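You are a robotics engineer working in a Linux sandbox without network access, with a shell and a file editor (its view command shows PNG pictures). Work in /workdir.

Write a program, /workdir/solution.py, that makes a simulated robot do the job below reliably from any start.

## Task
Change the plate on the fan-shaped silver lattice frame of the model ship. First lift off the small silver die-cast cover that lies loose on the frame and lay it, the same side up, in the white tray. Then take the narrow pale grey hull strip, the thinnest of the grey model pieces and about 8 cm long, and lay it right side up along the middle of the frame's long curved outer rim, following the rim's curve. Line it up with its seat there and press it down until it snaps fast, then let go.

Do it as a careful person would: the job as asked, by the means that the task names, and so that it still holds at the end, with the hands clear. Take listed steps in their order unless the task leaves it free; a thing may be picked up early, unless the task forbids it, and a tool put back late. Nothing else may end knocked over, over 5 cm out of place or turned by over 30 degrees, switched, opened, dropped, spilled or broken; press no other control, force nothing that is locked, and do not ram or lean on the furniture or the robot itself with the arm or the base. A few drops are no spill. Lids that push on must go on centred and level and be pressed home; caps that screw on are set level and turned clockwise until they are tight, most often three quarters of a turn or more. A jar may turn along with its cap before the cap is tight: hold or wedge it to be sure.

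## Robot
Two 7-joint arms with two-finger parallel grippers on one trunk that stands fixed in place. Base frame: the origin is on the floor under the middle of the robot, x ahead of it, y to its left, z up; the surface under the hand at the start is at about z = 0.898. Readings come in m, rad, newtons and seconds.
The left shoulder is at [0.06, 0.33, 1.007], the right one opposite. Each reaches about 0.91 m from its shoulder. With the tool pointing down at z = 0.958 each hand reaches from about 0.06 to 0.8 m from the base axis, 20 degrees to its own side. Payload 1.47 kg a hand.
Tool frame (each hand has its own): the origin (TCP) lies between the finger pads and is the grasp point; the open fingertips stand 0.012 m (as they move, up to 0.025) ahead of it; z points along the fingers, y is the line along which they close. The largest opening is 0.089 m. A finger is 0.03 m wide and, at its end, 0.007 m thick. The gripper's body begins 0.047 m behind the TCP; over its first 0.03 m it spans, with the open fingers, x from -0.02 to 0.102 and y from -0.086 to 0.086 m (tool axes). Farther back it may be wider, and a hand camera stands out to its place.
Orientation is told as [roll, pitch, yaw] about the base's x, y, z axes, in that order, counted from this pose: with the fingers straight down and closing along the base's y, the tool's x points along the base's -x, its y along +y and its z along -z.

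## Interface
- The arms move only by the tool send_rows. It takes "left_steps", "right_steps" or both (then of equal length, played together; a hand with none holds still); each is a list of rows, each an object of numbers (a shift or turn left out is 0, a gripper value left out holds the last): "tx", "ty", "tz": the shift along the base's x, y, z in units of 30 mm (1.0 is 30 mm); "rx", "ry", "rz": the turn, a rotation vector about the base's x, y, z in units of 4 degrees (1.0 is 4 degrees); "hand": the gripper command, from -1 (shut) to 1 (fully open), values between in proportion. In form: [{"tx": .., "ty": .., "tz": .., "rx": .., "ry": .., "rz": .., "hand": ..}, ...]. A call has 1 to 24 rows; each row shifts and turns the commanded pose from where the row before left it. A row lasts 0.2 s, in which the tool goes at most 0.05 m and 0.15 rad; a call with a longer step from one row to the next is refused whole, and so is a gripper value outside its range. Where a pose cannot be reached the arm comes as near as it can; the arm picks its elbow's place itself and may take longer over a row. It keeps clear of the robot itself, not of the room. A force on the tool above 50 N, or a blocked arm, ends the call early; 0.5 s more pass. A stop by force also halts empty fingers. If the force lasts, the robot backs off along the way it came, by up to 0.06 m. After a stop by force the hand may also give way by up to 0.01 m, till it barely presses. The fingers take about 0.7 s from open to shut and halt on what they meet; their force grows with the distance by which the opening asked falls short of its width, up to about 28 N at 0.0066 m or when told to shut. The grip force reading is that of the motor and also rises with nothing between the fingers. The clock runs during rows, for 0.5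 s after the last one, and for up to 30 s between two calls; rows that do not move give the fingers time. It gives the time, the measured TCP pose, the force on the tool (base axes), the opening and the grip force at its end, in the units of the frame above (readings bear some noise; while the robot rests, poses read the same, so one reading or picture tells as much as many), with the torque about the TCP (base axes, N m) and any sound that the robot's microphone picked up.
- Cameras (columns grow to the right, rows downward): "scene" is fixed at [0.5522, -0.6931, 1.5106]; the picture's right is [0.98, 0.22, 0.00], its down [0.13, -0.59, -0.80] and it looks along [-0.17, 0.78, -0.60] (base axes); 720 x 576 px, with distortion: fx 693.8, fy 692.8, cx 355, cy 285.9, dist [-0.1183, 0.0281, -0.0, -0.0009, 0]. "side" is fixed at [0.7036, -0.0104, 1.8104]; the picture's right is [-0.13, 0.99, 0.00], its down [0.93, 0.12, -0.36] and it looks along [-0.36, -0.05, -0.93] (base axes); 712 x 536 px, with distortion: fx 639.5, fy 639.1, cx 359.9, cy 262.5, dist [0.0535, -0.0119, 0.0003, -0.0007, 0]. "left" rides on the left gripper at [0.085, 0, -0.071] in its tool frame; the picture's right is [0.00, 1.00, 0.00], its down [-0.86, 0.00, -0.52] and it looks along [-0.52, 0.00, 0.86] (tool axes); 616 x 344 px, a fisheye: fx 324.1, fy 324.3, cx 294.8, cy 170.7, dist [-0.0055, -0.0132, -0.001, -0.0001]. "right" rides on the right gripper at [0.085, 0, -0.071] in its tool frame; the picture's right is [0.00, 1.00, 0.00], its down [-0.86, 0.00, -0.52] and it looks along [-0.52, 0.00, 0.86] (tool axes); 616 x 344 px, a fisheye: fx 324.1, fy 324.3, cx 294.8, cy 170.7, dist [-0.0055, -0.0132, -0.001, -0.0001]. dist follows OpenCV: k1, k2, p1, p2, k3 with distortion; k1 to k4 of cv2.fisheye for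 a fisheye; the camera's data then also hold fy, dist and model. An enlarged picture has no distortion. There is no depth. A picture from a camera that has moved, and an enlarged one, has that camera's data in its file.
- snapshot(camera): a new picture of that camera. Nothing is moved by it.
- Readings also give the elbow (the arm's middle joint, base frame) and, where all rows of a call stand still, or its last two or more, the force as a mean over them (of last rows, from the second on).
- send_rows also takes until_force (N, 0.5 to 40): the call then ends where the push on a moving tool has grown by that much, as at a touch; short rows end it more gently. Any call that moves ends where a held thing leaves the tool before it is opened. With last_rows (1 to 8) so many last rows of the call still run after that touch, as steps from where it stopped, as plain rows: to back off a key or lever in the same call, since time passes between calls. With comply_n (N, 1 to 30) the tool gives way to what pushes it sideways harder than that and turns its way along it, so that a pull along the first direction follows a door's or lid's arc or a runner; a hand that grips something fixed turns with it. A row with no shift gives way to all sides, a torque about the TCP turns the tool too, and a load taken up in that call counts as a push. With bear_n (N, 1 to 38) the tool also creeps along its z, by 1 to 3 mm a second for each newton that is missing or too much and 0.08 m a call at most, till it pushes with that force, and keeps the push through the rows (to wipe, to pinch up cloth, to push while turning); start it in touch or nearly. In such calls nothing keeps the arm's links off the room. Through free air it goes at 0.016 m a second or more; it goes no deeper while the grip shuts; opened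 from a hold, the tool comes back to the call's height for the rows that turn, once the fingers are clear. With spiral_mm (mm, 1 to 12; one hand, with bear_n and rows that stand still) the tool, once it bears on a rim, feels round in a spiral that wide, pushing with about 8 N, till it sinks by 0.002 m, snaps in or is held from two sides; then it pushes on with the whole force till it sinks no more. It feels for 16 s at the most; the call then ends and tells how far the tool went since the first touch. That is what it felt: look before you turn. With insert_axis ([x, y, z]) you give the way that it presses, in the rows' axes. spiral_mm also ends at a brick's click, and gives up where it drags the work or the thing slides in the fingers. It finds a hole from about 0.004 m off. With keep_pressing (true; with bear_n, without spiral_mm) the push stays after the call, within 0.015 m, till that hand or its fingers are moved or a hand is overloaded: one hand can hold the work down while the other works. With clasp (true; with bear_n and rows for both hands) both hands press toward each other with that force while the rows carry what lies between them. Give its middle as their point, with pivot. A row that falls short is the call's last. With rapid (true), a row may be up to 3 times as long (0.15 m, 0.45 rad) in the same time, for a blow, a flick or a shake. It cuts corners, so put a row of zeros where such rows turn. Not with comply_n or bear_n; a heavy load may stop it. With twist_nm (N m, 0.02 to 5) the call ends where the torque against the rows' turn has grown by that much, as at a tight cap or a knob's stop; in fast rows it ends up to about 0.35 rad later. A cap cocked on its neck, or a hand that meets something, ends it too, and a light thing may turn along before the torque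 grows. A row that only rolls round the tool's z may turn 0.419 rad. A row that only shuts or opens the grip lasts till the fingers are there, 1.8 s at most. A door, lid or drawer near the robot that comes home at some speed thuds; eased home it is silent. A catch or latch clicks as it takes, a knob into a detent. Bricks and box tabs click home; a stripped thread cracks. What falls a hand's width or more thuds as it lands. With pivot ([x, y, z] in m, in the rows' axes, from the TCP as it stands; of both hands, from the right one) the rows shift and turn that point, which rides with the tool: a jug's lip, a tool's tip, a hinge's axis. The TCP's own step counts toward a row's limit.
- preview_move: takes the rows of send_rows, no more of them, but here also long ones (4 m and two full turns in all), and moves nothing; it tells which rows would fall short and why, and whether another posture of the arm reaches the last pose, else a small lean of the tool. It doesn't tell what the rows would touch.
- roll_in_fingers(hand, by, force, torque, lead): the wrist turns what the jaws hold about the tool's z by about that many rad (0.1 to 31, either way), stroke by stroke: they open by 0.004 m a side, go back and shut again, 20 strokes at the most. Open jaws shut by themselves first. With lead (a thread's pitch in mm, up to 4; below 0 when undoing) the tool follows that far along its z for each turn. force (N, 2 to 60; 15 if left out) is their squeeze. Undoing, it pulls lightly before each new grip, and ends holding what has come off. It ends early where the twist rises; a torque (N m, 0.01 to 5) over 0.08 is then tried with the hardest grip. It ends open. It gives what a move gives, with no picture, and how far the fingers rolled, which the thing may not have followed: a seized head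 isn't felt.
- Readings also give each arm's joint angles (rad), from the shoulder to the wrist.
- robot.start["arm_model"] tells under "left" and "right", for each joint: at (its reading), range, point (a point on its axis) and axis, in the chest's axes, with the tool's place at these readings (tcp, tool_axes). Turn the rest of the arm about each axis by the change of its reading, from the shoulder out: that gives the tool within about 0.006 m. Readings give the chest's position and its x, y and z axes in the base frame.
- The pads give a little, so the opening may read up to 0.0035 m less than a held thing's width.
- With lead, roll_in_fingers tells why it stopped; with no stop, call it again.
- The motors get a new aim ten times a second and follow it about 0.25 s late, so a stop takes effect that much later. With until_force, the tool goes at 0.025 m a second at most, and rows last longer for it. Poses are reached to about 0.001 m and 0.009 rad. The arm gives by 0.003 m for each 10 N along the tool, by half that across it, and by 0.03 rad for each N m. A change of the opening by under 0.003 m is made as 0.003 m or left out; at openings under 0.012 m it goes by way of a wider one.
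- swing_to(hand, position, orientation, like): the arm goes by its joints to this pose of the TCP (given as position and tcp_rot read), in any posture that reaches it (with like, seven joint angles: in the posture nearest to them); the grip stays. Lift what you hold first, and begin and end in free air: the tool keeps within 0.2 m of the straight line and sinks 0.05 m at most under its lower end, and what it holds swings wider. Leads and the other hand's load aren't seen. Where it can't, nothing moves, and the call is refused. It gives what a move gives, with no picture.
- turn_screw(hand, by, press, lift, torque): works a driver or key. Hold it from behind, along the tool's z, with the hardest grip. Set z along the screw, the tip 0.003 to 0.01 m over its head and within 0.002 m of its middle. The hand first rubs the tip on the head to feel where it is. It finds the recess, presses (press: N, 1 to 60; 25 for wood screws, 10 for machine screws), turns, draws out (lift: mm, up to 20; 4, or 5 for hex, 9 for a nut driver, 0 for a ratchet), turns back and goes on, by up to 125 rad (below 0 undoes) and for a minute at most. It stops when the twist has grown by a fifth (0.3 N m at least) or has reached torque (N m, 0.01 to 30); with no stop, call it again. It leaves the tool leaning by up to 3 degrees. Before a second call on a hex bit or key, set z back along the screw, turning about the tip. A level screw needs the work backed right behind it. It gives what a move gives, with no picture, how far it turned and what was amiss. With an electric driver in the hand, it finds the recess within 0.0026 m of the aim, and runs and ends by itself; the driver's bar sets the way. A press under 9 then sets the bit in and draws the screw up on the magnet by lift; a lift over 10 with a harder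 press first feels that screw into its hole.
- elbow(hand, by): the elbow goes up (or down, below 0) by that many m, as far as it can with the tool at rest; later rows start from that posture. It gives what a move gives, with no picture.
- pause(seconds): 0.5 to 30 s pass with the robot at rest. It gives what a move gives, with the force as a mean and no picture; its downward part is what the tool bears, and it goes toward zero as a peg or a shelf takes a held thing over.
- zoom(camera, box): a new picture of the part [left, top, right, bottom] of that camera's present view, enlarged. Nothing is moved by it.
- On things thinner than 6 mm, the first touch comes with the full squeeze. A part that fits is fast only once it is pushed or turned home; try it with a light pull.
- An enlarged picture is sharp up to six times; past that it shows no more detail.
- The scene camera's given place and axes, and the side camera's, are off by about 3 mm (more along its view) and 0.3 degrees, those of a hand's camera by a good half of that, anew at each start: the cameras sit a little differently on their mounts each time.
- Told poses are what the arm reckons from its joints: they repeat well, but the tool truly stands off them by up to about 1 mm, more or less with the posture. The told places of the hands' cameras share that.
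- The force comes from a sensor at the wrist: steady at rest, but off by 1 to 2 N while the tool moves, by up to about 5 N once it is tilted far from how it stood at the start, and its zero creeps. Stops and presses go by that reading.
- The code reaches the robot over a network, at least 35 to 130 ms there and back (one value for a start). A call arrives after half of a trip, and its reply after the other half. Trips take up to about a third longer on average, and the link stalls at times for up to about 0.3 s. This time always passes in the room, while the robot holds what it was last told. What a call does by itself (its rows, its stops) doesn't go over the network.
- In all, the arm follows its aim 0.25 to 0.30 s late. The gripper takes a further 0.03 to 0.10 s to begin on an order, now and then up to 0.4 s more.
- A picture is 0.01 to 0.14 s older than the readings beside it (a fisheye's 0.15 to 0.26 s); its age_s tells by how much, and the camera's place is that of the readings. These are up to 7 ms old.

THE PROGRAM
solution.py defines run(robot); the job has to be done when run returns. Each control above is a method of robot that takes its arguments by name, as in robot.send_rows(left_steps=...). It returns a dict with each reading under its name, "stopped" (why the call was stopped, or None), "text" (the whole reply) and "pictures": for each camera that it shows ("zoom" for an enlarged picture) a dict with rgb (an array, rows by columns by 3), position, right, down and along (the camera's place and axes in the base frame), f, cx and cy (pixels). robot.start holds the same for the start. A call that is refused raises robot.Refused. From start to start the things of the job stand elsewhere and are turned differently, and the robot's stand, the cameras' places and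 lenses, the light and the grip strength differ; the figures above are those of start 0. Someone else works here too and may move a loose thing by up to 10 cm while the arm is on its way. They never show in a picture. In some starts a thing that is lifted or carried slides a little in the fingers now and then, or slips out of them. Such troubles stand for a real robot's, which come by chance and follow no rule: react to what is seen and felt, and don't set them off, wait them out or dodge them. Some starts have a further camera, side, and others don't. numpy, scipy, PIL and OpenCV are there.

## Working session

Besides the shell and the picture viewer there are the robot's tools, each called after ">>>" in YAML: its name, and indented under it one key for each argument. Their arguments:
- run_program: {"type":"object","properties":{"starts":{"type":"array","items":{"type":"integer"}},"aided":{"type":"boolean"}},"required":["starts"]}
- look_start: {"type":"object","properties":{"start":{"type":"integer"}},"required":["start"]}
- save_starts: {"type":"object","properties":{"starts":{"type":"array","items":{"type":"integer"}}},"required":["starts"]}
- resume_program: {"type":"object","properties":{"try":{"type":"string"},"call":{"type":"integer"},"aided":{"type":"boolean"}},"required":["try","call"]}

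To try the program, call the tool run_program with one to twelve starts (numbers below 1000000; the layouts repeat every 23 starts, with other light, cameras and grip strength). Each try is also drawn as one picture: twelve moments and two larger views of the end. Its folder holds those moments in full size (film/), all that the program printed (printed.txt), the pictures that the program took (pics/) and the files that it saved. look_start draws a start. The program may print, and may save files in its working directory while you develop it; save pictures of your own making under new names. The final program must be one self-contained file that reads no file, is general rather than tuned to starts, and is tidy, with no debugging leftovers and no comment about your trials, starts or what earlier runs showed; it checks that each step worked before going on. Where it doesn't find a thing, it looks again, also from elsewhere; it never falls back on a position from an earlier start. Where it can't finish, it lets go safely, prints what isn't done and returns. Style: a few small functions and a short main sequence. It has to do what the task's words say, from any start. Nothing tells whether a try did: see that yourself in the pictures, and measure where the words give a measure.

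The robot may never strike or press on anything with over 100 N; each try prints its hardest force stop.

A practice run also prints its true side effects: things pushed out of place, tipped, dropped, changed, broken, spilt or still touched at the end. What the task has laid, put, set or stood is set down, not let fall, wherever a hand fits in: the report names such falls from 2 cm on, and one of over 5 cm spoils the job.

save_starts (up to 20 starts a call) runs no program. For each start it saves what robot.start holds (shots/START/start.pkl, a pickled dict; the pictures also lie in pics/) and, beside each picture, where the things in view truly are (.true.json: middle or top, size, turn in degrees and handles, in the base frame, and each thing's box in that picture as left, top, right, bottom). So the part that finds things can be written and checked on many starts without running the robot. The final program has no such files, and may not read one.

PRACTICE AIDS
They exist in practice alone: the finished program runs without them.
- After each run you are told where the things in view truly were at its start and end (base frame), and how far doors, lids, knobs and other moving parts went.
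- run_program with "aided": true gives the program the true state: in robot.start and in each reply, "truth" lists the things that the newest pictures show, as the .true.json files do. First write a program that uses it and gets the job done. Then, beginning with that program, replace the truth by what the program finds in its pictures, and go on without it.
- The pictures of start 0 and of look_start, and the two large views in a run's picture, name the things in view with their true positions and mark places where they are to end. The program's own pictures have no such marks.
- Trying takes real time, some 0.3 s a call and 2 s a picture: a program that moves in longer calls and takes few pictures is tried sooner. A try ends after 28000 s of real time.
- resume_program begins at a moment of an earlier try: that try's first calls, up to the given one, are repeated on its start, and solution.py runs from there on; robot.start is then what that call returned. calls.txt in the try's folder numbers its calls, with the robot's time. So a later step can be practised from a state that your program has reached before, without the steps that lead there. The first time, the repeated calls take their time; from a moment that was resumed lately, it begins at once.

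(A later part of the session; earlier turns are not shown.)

```bash
cd /workdir && cat src/b_arm.py
```

```text
# ---------------------------------------------------------------- the robot

class Unfinished(Exception):
    """The job can't be carried on."""


class Missed(Exception):
    """The fingers don't have the thing, or no longer have it."""


class Arm:
    """One arm. Its pose is the TCP's, counted from the fingers pointing down and closing along y."""

    def __init__(self, robot, side, pictures):
        self.robot, self.side, self.pictures, self.reply = robot, side, pictures, robot.start
        self.sign = 1 if side == "left" else -1
        self.mid_yaw = 2.4 * self.sign
        self.shoulder = np.add(robot.start["chest position"], robot.start["arm_model"][side]["point"][0])
        self.heard, self.held_width, self.taken_at = "", None, None

    @property
    def pose(self):
        pose = pose_at(self.reply[f"{self.side}_position"])
        pose[:3, :3] = Rotation.from_euler("xyz", self.reply[f"{self.side}_tcp_rot"]).as_matrix()
        return pose

    @property
    def z(self):
        return self.pose[2, 3]

    @property
    def tips(self):
        return (self.pose @ shifted(z=-FINGER_LENGTH))[:3, 3]

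    @property
    def opening(self):
        return self.reply[f"{self.side}_opening"]

    @property
    def snapped(self):
        """Whether a snap was heard, and no pop of the part coming off again after it."""
        return self.heard.rfind("snap") > self.heard.rfind("pop")

    def stretch(self, pose):
        return np.linalg.norm(pose[:2, 3] - self.shoulder[:2])

    def grip_pose(self, pose, turn=0.0):
        """The upright pose that grips a thing across its width and leaves the wrist room for a later turn."""
        def effort(yaw):
            yaw = wrap(yaw, self.mid_yaw)
            strain = max(abs(yaw - self.mid_yaw), abs(wrap(yaw + turn - self.mid_yaw)))
            return abs(yaw - wrap(yaw_of(self.pose), self.mid_yaw)) + 10 * (strain > 2.8)
        return pose_at(pose[:3, 3], min(yaw_of(pose) + np.pi / 2, yaw_of(pose) - np.pi / 2, key=effort))

    def leaning(self, pose):
        """Tips an upright pose about the fingertips, as far as the arm needs in order to reach it."""
        outward = np.append(pose[:2, 3] - self.shoulder[:2], 0) / self.stretch(pose)
        lean = np.clip((self.stretch(pose) - UPRIGHT_REACH) / 0.24, 0, 0.45)
        tips = pose @ shifted(z=-FINGER_LENGTH) @ turned(lean * np.cross(outward, (0, 0, 1)) @ pose[:3, :3])
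        return shifted(z=40 * MM * lean) @ tips @ shifted(z=FINGER_LENGTH)

    def send(self, rows, **options):
        self.pictures.clear()
        rows = [{key: float(value) for key, value in row.items()} for row in rows]
        self.reply = self.robot.send_rows(**{f"{self.side}_steps": rows}, **options)
        self.heard += str(self.reply.get("heard", ""))
        if self.held_width and (abs(self.opening - self.held_width) > 2 * MM
                                or "left the tool" in str(self.reply["stopped"])):
            raise Missed
        return self.reply["stopped"]

    def open(self, width, held_width=None):
        self.held_width = held_width
        self.send([{"hand": 2 * width / FULL_OPENING - 1}])

    def grip(self, width, squeeze):
        """Shuts on a thing of this width. From here on, any move raises Missed if it isn't in the fingers."""
        self.open(width - squeeze, width)
        self.taken_at = self.pose

    def follow(self, poses, **options):
        """Goes through these poses, with one row for each, unless it is stopped."""
        rows = []
        for a, b in zip([self.pose, *poses], poses):
            turn = Rotation.from_matrix(b[:3, :3] @ a[:3, :3].T).as_rotvec(degrees=True)
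            rows.append(dict(zip(("tx", "ty", "tz", "rx", "ry", "rz"), [*(b - a)[:3, 3] / 0.03, *turn / 4])))
        for first in range(0, len(rows), 24):
            if self.send(rows[first:first + 24], **options):
                return

    def move(self, target, step=40 * MM):
        """Goes straight to a pose, turning the wrist within its range."""
        ends = self.pose, target
        yaws = [wrap(yaw_of(end), self.mid_yaw) for end in ends]
        leans = [Rotation.from_matrix((end @ turned((0, 0, -yaw)))[:3, :3]).as_rotvec()
                 for end, yaw in zip(ends, yaws)]
        places = [end[:3, 3] for end in ends]
        angle = abs(yaws[1] - yaws[0]) + np.linalg.norm(leans[1] - leans[0])
        count = 2 + int(max(np.linalg.norm(places[1] - places[0]) / step, angle / 0.14))
        path = zip(*(np.linspace(*pair, count)[1:] for pair in (places, leans, yaws)))
        self.follow([shifted(*place) @ turned(lean) @ turned((0, 0, yaw)) for place, lean, yaw in path])

    def rise(self, z, step=40 * MM):
        """Goes straight up to this height; after a press, the first move only takes the load off."""
        for _ in range(3):
            if self.z < z - 1.5 * MM:
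                self.move(at_height(self.pose, z), step)

    def hover(self, pose, height):
        """Goes to where the hand's camera looks at an upright pose's place, the TCP this far over the table."""
        self.rise(TABLE_Z + 0.07)
        low = self.leaning(at_height(pose, TABLE_Z + FINGER_LENGTH))
        self.move(low @ shifted(z=height - FINGER_LENGTH))

    def touch_down(self, tips_z=TABLE_Z - 10 * MM):
        """Sinks till it meets something, twice over to be sure, at most till the fingertips are at tips_z."""
        last = np.inf
        while last - self.z > 0.7 * MM and self.z > tips_z + FINGER_LENGTH + 0.7 * MM:
            last, drop = self.z, min(self.z - FINGER_LENGTH - tips_z, 24 * MM)
            count = int(np.ceil(0.99 * drop / MM))
            self.send([{"tz": -drop / count / 0.03}] * count, until_force=2.5)

    def let_go(self):
        """Opens the fingers a little and draws them straight up."""
        self.open(self.opening + 9 * MM)
        self.rise(self.z + 15 * MM, 5 * MM)
        self.rise(TABLE_Z + 0.085)

    def set_down(self, hand):
        """Carries what it holds to over this pose of the hand, and sets it down there."""
        self.rise(self.taken_at[2, 3] + 19 * MM, 4 * MM)
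        self.move(at_height(hand, self.z), 20 * MM)
        self.touch_down()
        self.let_go()

    def park(self):
        """Goes out of the way, first setting down anything that it still holds."""
        if self.held_width:
            self.held_width = None
            self.touch_down()
            self.let_go()
        home = pose_at((0.33, 0.45 * self.sign, TABLE_Z + 0.27))
        if distance(self.pose, home) > 0.01:
            self.rise(TABLE_Z + 0.15)
            self.move(home)


class Bench:
    """The two arms and the cameras, and the ways of finding things with them."""

    def __init__(self, robot):
        self.robot, self.pictures = robot, dict(robot.start["pictures"])
        self.cameras = list(self.pictures)
        self.arms = [Arm(robot, side, self.pictures) for side in ("left", "right")]

    def look(self, camera):
        """The camera's present picture; it is taken anew after any move."""
        if camera not in self.pictures:
            self.pictures[camera] = self.robot.snapshot(camera=camera)["pictures"][camera]
        return self.pictures[camera]

    def zoom(self, camera, pose):
        """An enlarged picture of the 12 cm round a place."""
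        view = self.look(camera)
        half = min(0.062 * view["f"] / np.linalg.norm(pose[:3, 3] - view["position"]), 130) * np.array([1, 0.5])
        centre = np.clip(project(view, pose[:3, 3]), half, view["rgb"].shape[1::-1] - half)
        box = [int(edge) for edge in (*centre - half, *centre + half)]
        return self.robot.zoom(camera=camera, box=box)["pictures"]["zoom"]

    def nearer_arm(self, *poses):
        """The arm that best reaches all of these poses; the other one is moved out of its way."""
        near, far = sorted(self.arms, key=lambda arm: max(map(arm.stretch, poses)))
        far.park()
        return near

    def confirm(self, camera, shape, pose):
        """A known pose as this camera now shows it, and whether it does show the shape there."""
        seen, share = fit(self.look(camera), shape, pose, 20 * MM, lift=4 * MM, tilt=0.005)
        return (seen, True) if share > 0.5 else (pose, False)

    def search(self, shape):
        """The shape's pose from the camera that shows it best, or None."""
        pose, score = best(found for camera in self.cameras for found in candidates(self.look(camera), shape))
        return level(pose) if score > 0.65 else None

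    def locate(self, shape, search=None):
        """Searches for the shape, if need be again with the arms out of the way and from other places."""
        search, places = search or (lambda: self.search(shape)), [None, *LOOKOUTS]
        while (pose := search()) is None:
            if not places:
                raise Unfinished(f"the {shape.name} is nowhere to be seen")
            for arm in self.arms:
                arm.park()
            if place := places.pop(0):
                view = pose_at((*place, TABLE_Z + 0.22))
                self.nearer_arm(view).move(view)
        return pose
```

```bash
cd /workdir && cat src/c_task.py
```

```text
# ---------------------------------------------------------------- the cover

def spot_cover(bench, arm, tray, place, height):
    """Looks down on a place from this height. Returns the cover's pose near it, or None."""
    arm.hover(place, height)
    return find_cover(bench.look(arm.side), bench.confirm(arm.side, TRAY, tray)[0], place)


def locate_cover(bench, arm, tray, place):
    """Looks for the cover at a place and, failing that, round about it."""
    arm.rise(TABLE_Z + 0.085)
    arm.open(FULL_OPENING)
    for x, y in ((0, 0), (0.08, 0), (-0.08, 0), (0, 0.08), (0, -0.08)):
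        cover = spot_cover(bench, arm, tray, shifted(x, y) @ level(place), 0.16)
        if cover is not None:
            return cover
    raise Unfinished("the cover is nowhere to be seen")


def lies_in_tray(cover, tray):
    ends = np.array([(cover @ shifted(y=end))[:3, 3] for end in (-40 * MM, 40 * MM)])
    return inside_tray(tray, ends).min() > 6 * MM


def pick_cover(bench, arm, tray, cover):
    """Checks the cover's place from close by and grips it by its long sides."""
    arm.open(42 * MM)
    cover = spot_cover(bench, arm, tray, arm.grip_pose(cover), 0.09)
    if cover is None:
        raise Missed
    hand = arm.leaning(at_height(arm.grip_pose(cover), TABLE_Z + TRAY.height + FINGER_LENGTH + 4 * MM))
    arm.move(at_height(hand, hand[2, 3] + 20 * MM))
    arm.move(hand, 10 * MM)
    arm.touch_down()
    arm.rise(arm.z + 3.5 * MM)
    arm.grip(COVER_WIDTH, COVER_WIDTH)


def lay_in_tray(bench, arm, tray):
    """Carries the cover to the tray, end first, and sets it on the floor; or puts it back if the tray has gone."""
    z = arm.z + COVER_LIFT
    arm.rise(z, 8 * MM)
    aside = pose_at(arm.pose[:3, 3], yaw_of(arm.grip_pose(tray @ QUARTER_TURN)))
    arm.move(aside)
    arm.move(arm.leaning(pose_at((*tray[:2, 3], z), yaw_of(aside))), 25 * MM)
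    seen, there = bench.confirm(arm.side, TRAY, tray)
    if there:
        arm.move(arm.leaning(at_height(arm.grip_pose(seen), z)))
        arm.touch_down()
        arm.let_go()
    else:
        arm.move(aside, 25 * MM)
        arm.set_down(arm.taken_at)


def move_cover(bench):
    place = bench.locate(FRAME) @ shifted(x=-0.07)
    for _ in range(8):
        tray = bench.locate(TRAY)
        arm = bench.nearer_arm(place, tray)
        cover = locate_cover(bench, arm, tray, arm.grip_pose(place))
        if lies_in_tray(cover, tray):
            return
        try:
            pick_cover(bench, arm, tray, cover)
            lay_in_tray(bench, arm, tray)
        except Missed:
            arm.let_go()
        place = arm.pose @ QUARTER_TURN
    raise Unfinished("it kept getting away from the fingers")


# ---------------------------------------------------------------- the strip

def spot_strip(bench, camera, frame, place, reach):
    """Takes a closer look round a place. Returns the strip's pose and outline within reach of it, and a score."""
    picture = bench.zoom(camera, place)
    return best(((level(pose), shape), score)
                for view in (picture, blanked(picture, frame)) for shape in (STRIP, UPTURNED)
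                for pose, score in candidates(view, shape, place[:2, 3], 0.075, tilt=0.1)
                if distance(pose, place) < reach)


def search_strip(bench, frame):
    """The strip's pose at the likeliest place that passes a closer look, or None."""
    frames = {camera: bench.confirm(camera, FRAME, frame)[0] for camera in bench.cameras}
    places = [(score, place, camera) for camera in bench.cameras
              for place, score in candidates(blanked(bench.look(camera), frames[camera]), STRIP)]
    for _, place, camera in sorted(places, key=lambda entry: -entry[0])[:6]:
        found, score = spot_strip(bench, camera, frames[camera], place, 50 * MM)
        if score > 0.65:
            return found[0]
    return None


def inspect_strip(bench, arm, strip, frame):
    """Checks the strip's place from close by.

    Returns its pose, its outline, and the frame's edges as seen from the strip's middle.
    """
    arm.open(24 * MM)
    arm.hover(arm.grip_pose(strip, yaw_of(frame) - yaw_of(strip)), 0.058)
    frame, _ = bench.confirm(arm.side, FRAME, frame)
    found, score = spot_strip(bench, arm.side, frame, strip, 25 * MM)
    if score < 0.45:
        raise Missed
    strip, shape = found
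    return strip, shape, (FRAME.points @ frame[:3, :3].T + frame[:3, 3] - (strip @ MIDDLE)[:3, 3]) @ strip[:3, :2]


def free_spots(bars):
    """The places along the strip at which the fingers can reach the table."""
    return [along for along in GRIP_SPOTS if np.abs(bars - (0, along)).max(axis=1).min() > 19 * MM]


def pick_strip(arm, strip, bars, turn):
    """Grips the strip by its long edges, as deep as the fingers go: between the bars, or else at its raised end."""
    support = np.median([y for x, y in bars if abs(x) < 5 * MM and abs(y) < 37 * MM] or [0])
    raised = np.clip(support + np.copysign(12 * MM, support), -27 * MM, 27 * MM)
    free = free_spots(bars)
    spot = strip @ MIDDLE @ shifted(y=min(free, key=abs, default=raised))
    if len(free) < len(GRIP_SPOTS):
        arm.open(19 * MM)
    arm.move(at_height(arm.grip_pose(spot, turn), TABLE_Z + FINGER_LENGTH + 20 * MM), 10 * MM)
    arm.touch_down()
    arm.send([{"tz": -0.6 * MM / 0.03}])
    arm.grip(STRIP_WIDTH, 3.7 * MM)


def drag_strip(arm, strip, bars):
    """Draws the strip away from a bar that it lies along, with the shut fingertips on its back."""
    away = -np.sign(sum(x for x, y in bars if abs(x) < 20 * MM and abs(y) < 25 * MM) or 1)
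    spot = arm.grip_pose(strip @ MIDDLE @ shifted(x=away * 4.5 * MM))
    arm.open(0)
    arm.move(at_height(spot, TABLE_Z + FINGER_LENGTH + 20 * MM), 10 * MM)
    arm.touch_down()
    tx, ty = away * strip[:2, 0] * 2 * MM / 0.03
    arm.send([{}] * 6 + [{"tx": tx, "ty": ty}] * 9, bear_n=6)
    arm.rise(TABLE_Z + 0.12)


def pitched(place, along, height, degrees):
    """The hand's pose, pitched with its camera up, with the fingers' lower corner so many mm along and over a place."""
    corner = at_height(place, TABLE_Z + height * MM) @ shifted(x=along * MM)
    return corner @ turned((0, np.radians(degrees), 0)) @ shifted(x=-15 * MM, z=FINGER_LENGTH)


def rest_on_spokes(arm, frame, side, held):
    """Lays the upturned strip across the two outer spokes on one side, its pointed end jutting out.

    Returns its place, with x pointing to that end.
    """
    between = frame @ shifted(x=-RADII[-1] * MM) @ turned((0, 0, side * np.radians(22.5))) @ shifted(x=180 * MM)
    rest = level(between @ turned((0, 0, side * np.pi / 2)) @ shifted(x=14 * MM))
    arm.set_down(pose_at(rest[:3, 3], yaw_of(rest) - np.pi / 2 - yaw_of(held)))
    return rest


def turn_over(arm, rest, place):
    """Takes the resting strip deep between the fingers, swings it end over end and draws it flat at a place.

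    Should it roll onto its edge on the way, the fingertips then brush it over.
    """
    arm.open(20 * MM)
    arm.move(pitched(rest, 22, 60, 66))
    arm.move(pitched(rest, 22, 5, 66), 8 * MM)
    arm.grip(8.5 * MM, 3 * MM)
    arm.move(pitched(rest, 22, 15, 66), 4 * MM)
    arm.move(pitched(place, 30, 15, 66), 20 * MM)
    swing = [(30, 15 - a / 7 + 64 * np.sin(np.radians(a)), 66 - a) for a in range(8, 113, 8)]
    draw = [*np.linspace(swing[-1], (-25, 24, -28), 9)[1:], (-27, 21, -28), (-30, 17, -28)]
    try:
        arm.follow([pitched(place, *way) for way in swing + draw])
        arm.let_go()
    except Missed:
        arm.let_go()
        for aside, height in ((27, 25), (27, 6), (0, 6), (0, 60)):
            arm.move(pitched(place @ shifted(y=aside * MM), 0, height, 0), 8 * MM)


def sight_seat(bench, arm, frame, held):
    """Holds the strip over a dark cell beside its seat, and measures it and the seat's holes in one picture.

    Returns the frame's pose and the hand's pose that puts the pegs over the holes, or None twice.
    """
    arm.rise(CARRY_Z, 4 * MM)
    for _ in range(4):
        view = level(frame @ shifted(x=-31 * MM) @ SEAT @ np.linalg.inv(held))
        arm.move(at_height(view, CARRY_Z), 20 * MM)
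        seen, there = bench.confirm(arm.side, FRAME, frame)
        if there and distance(seen, frame) < 6 * MM:
            picture = bench.zoom(arm.side, arm.pose @ held)
            holes, holes_share = fit(picture, HOLES, level(seen) @ SEAT, 2 * MM, lift=2 * MM)
            over_holes = arm.z - arm.taken_at[2, 3] + STRIP.height - HOLES.height
            strip, strip_share = fit(picture, STRIP, at_height(arm.pose @ held, holes[2, 3] + over_holes), 6 * MM)
            if holes_share > 0.6 and strip_share > 0.4:
                return seen, level(holes @ np.linalg.inv(strip) @ arm.pose)
        frame = seen if there else bench.search(FRAME)
        if frame is None:
            break
    return None, None


def strip_on_seat(bench, arm, frame):
    """Whether the hand's camera shows the strip lying where its seat is."""
    frame, _ = fit(bench.look(arm.side), FRAME, frame, 12 * MM, lift=2 * MM, tilt=0.005)
    seat = frame @ SEAT @ shifted(z=1.5 * MM)
    strip, share = fit(bench.zoom(arm.side, seat), STRIP, seat, 2 * MM)
    return share > 0.3 and distance(strip, seat) < 3 * MM


def work_in(arm):
    """Presses ever harder till it snaps, easing the work to and fro so that the pegs find the holes' middle."""
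    touched, inward = arm.tips, (arm.shoulder - arm.pose[:3, 3])[:2] / arm.stretch(arm.pose)
    for force in (12, 18, 25, 32):
        for way in (inward, -inward):
            tx, ty = way * 1.2 * MM / 0.03
            for _ in range(force // 2):
                if arm.send([{"tx": tx, "ty": ty}, {}, {}], bear_n=force) or arm.snapped:
                    return
                if (arm.tips - touched)[:2] @ way > 1 * MM:
                    break


def press_home(arm, above):
    """Presses on the strip with the shut fingertips. Tells whether it was heard to snap."""
    arm.open(0)
    arm.move(above, 15 * MM)
    arm.touch_down(TABLE_Z + 5 * MM)
    work_in(arm)
    arm.rise(TABLE_Z + 0.085)
    arm.open(24 * MM)
    return arm.snapped


def seat_strip(bench, arm, frame, held):
    """Lays the held strip with its pegs in their holes and presses it home. Tells whether it sits fast."""
    frame, goal = sight_seat(bench, arm, frame, held)
    if goal is None:
        arm.set_down(arm.taken_at)
        return False
    above = at_height(goal, arm.taken_at[2, 3] + HOLES.height + 6 * MM)
    arm.move(above, 10 * MM)
    arm.touch_down(TABLE_Z + 5 * MM)
    arm.let_go()
    return strip_on_seat(bench, arm, frame) and press_home(arm, above) and strip_on_seat(bench, arm, frame)


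def mount_strip(bench):
    """Each round takes the strip as it lies: back from the frame to the table, over if upturned, else to its seat."""
    home, gripped = None, True
    for _ in range(16):
        frame = bench.locate(FRAME)
        strip = bench.locate(STRIP, lambda: search_strip(bench, frame))
        home = strip if home is None else home
        arm = bench.nearer_arm(strip, frame, home)
        try:
            strip, shape, bars = inspect_strip(bench, arm, strip, frame)
            room = len(free_spots(bars)) / len(GRIP_SPOTS)
            if room == 0 and not gripped:
                drag_strip(arm, strip, bars)
                gripped = True
                continue
            gripped = False
            pick_strip(arm, strip, bars, yaw_of(frame) - yaw_of(strip))
            gripped, held = True, np.linalg.inv(arm.pose) @ strip
            if room < 1 or arm.tips[2] > TABLE_Z + 2 * MM:
                arm.set_down(arm.grip_pose(home))
            elif shape is UPTURNED:
                side = np.sign((home - frame)[:3, 3] @ frame[:3, 1])
                rest = rest_on_spokes(arm, frame, side, held)
                arm = bench.nearer_arm(home)
                turn_over(arm, rest, pose_at(home[:3, 3], yaw_of(frame) + side * np.pi / 2))
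            elif seat_strip(bench, arm, frame, held):
                return
        except Missed:
            arm.let_go()
            arm.open(FULL_OPENING)
            arm.hover(level(arm.pose), 0.12)
        if arm.snapped:
            break
    raise Unfinished("it did not snap into its seat")


def run(robot):
    bench = Bench(robot)
    steps = [(move_cover, "laying the cover in the tray"), (mount_strip, "snapping the strip onto the rim")]
    try:
        while steps:
            steps[0][0](bench)
            steps.pop(0)
    except (Unfinished, robot.Refused) as trouble:
        print(f"Not done: {' and '.join(name for _, name in steps)} ({trouble}).")
    for arm in bench.arms:
        arm.park()
```

```bash
cd /workdir && cat dev/tail.py; cat dev/lg.sh dev/ev.sh dev/sum.sh; ls dev runs | head -150; cat dev/view.py
```

```text
# ======================================================== dev logging
import sys as _sys
def _fmt(p):
    return 'None' if p is None else '(%.1f %.1f %.1f | %.2f %.2f %.2f)' % (*(p[:3,3]*1000), *Rotation.from_matrix(p[:3,:3]).as_euler('xyz',degrees=True))
_N=[0]; _SEEN={}
class _Spy:
    def __init__(s, r): s.r=r; s.start=r.start; s.Refused=r.Refused; s.tr(r.start)
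    def tr(s, r):
        for t in r.get('truth', []):
            if t['name'] in ('narrow hull strip','die-cast hull cover','metal ship frame','parts tray'):
                v=(t.get('centre',t.get('top')),t.get('yaw'),t.get('tilt'))
                if t['name']=='parts tray': v=(v[0][:2],v[1])
                if _SEEN.get(t['name'])!=v: _SEEN[t['name']]=v; print('      TRUE',t['name'],v)
    def __getattr__(s, name):
        def call(**kw):
            r=getattr(s.r,name)(**kw); _N[0]+=1
            who=[f.f_code.co_name for f in (_sys._getframe(i) for i in range(1,4))]
            if name=='send_rows':
                side='left' if 'left_steps' in kw else 'right'
                o={k:v for k,v in kw.items() if not k.endswith('_steps')}
                print('%3d %5.1f %s %s n=%d %s p=%s rot=%s F=%s op=%.1f g=%.0f %s %s'%(_N[0],r['clock'],side[0].upper(),'<'.join(who[1:]),len(kw[side+'_steps']),o or '',
                    np.round(np.array(r[side+'_position'])*1000,1).tolist(),np.round(np.degrees(r[side+'_tcp_rot']),1).tolist(),r[side+'_contact_force'],r[side+'_opening']*1000,r[side+'_grip_force'],
                    ('STOP '+r['stopped'].split('): ')[-1][:(14 if 'changed by as much' in r['stopped'] else 120)]) if r['stopped'] else '',{k:v for k,v in r.items() if 'heard' in k or 'went' in k or 'short' in k} or ''))
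            else: print('%3d %s %s'%(_N[0],name,kw))
            s.tr(r)
            return r
        return call
_fit,_cand,_run=fit,candidates,run
def fit(picture, shape, guess, *a, **k):
    r=_fit(picture, shape, guess, *a, **k)
    if _sys._getframe(1).f_code.co_name not in ('<genexpr>','<listcomp>'): print('      fit',shape.name,_fmt(guess),'->',_fmt(r[0]),'%.2f'%r[1])
    return r
def candidates(picture, shape, *a, **k):
    r=list(_cand(picture, shape, *a, **k)); q=sorted(r,key=lambda p:-p[1])
    if q and (a or q[0][1]>0.4): print('      find'+('Z' if a else '')+('b' if np.isnan(picture.get('grey',0)).any() else ''),'UPT' if shape is UPTURNED else shape.name,_fmt(q[0][0]),' '.join('%.2f'%s for p,s in q[:2]))
    return r
_find_cover,_bm=find_cover,best_matches
def best_matches(grid,shape,match):
    r=_bm(grid,shape,match); _SEEN['bm']=r; return r
def find_cover(*a):
    r=_find_cover(*a); print('      find_cover',_fmt(r),['%.2f@%.0f,%.0f'%(s,*(p[:2,3]*1000)) for p,s in _SEEN['bm'][:3]]); return r
def run(robot):
    import io, contextlib, traceback
    buf=io.StringIO()
    try:
        with contextlib.redirect_stdout(buf): _run(_Spy(robot))
    finally:
        open('log.txt','w').write(buf.getvalue())
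        for l in buf.getvalue().splitlines():
            if l.startswith('Not done'): print(l)
        print('slips',buf.getvalue().count('left the tool'))
#!/bin/sh
# compact log
sed -e 's/send<//' -e 's/  */ /g' -e 's/die-cast hull //; s/narrow hull //; s/metal ship //; s/parts //' -e "s/{'until_force': 2.5}//" -e 's/the force on t//' -e 's/, /,/g' runs/$1/log.txt | cut -c1-220
#!/bin/sh
# events only
sh /workdir/dev/lg.sh $1 | grep -E "TRUE strip|left the tool|heard|Not done|findZ|##|g=[12][0-9].*zzz" | sed 's/; the comm.*//; s/ p=\[.*op=/ op=/; s/STOP the held thing //; s/ | [-0-9.]* [-0-9.]* / | /' | awk '/findZ/{ if($NF=="" )next; sc=$(NF-1); if(sc+0>b+0){b=sc; l=$0}; z=1; next} {if(z){print l; z=0; b=0}; print}' | cut -c1-110
#!/bin/sh
# one block per start: the seating and anything unusual
python3 /workdir/dev/sum.py "$@"
dev:
base.py
beforeafter.py
cal.pkl
cal2.pkl
calib.py
calib2.py
coverset.py
e1.py
e2.py
e3.py
e4.py
e5.py
e6.py
ev.sh
lg.sh
one.sh
seatstats.py
sights.py
slides.py
sum.py
sum.sh
t_blob.py
t_blob2.py
t_blob3.py
t_blob4.py
t_colour.py
t_cover.py
t_fallen.py
t_fallen2.py
t_fallen3.py
t_holes.py
t_holes2.py
t_holes3.py
t_outline.py
t_search.py
t_trans.py
t_under.py
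tail.py
tn.sh
tools.py
view.py
withhome.sh
x_cycle.py
x_deep.py
x_drop.py
x_fallen.py
x_first.py
x_grip.py
x_half.py
x_map.py
x_mount.py
x_prec.py
x_prec2.py
x_press.py
x_ramp.py
x_reach.py
x_tip.py
x_tip2.py
x_tip3.py
x_torque.py
x_trials.py
x_turn.py

runs:
002_start0
003_start0
004_start0
005_start0
006_start0
007_start0
008_start0
009_start0
010_start0
011_start0
012_start0
013_start0
014_start0
015_start1
015_start2
015_start3
015_start4
016_start1
016_start2
016_start3
016_start5
016_start6
016_start7
017_start0
017_start2
017_start5
018_start0
018_start2
018_start5
019_start1
019_start6
019_start7
019_start8
019_start9
020_start1
021_start1
022_start1
023_start1
024_start1
025_start1
025_start4
026_start4
027_start0
027_start1
027_start10
027_start2
027_start3
027_start5
028_start0
029_start0
030_start2
031_start5
032_start10
033_start23
033_start24
033_start25
033_start26
033_start27
033_start28
033_start29
033_start30
034_start23
035_start26
036_start23
037_start26
038_start28
039_start0
040_start24
040_start31
040_start32
040_start33
040_start34
040_start45
041_start34
042_start32
043_start32
044_start32
045_start32
046_start32
047_start32
048_start7
049_start32
050_start0
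050_start7
051_start46
import json,sys,glob,os
exec(open('/workdir/src/main.py').read())
def load(p):
    c=json.load(open(p.replace('.png','.json')))
    for k in ['position','right','down','along','dist']:
        if k in c: c[k]=np.array(c[k])
    c['rgb']=cv2.imread(p)[...,::-1].copy(); return c
def fmt(p):
    return 'None' if p is None else '(%.2f %.2f %.2f | %.2f %.2f %.2f)' % (*(p[:3,3]*1000), *Rotation.from_matrix(p[:3,:3]).as_euler('xyz',degrees=True))
def draw(pic,*pairs,scale=1):
    im=cv2.resize(pic['rgb'][...,::-1].copy(),None,fx=scale,fy=scale,interpolation=cv2.INTER_CUBIC)
    for shape,pose in pairs:
        if pose is None: continue
        P=shape.points@pose[:3,:3].T+pose[:3,3]; N=shape.normals@pose[:3,:3].T
        pixel=np.linalg.norm(pose[:3,3]-pic['position'])/pic['f']; fin=max(1e-3,2.5*pixel)
        off,clear,seen=edge_offsets(pic,P,N,fin,0.7*pixel)
        for (u,v),o,c in zip(project(pic,P),off,clear):
            if abs(u)<5000 and abs(v)<5000: cv2.circle(im,(int(((u+.5)*scale-.5)*16),int(((v+.5)*scale-.5)*16)),16,(0,255,0) if c and abs(o)<0.3*fin else (0,0,255),-1,cv2.LINE_AA,4)
    return im
def sheet(out,ims,cols):
    H=max(i.shape[0] for i in ims); W=max(i.shape[1] for i in ims); rows=(len(ims)+cols-1)//cols
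    M=np.zeros((rows*H,cols*W,3),np.uint8)
    for k,i in enumerate(ims): M[k//cols*H:k//cols*H+i.shape[0],k%cols*W:k%cols*W+i.shape[1]]=i
    cv2.imwrite(out,M)
```

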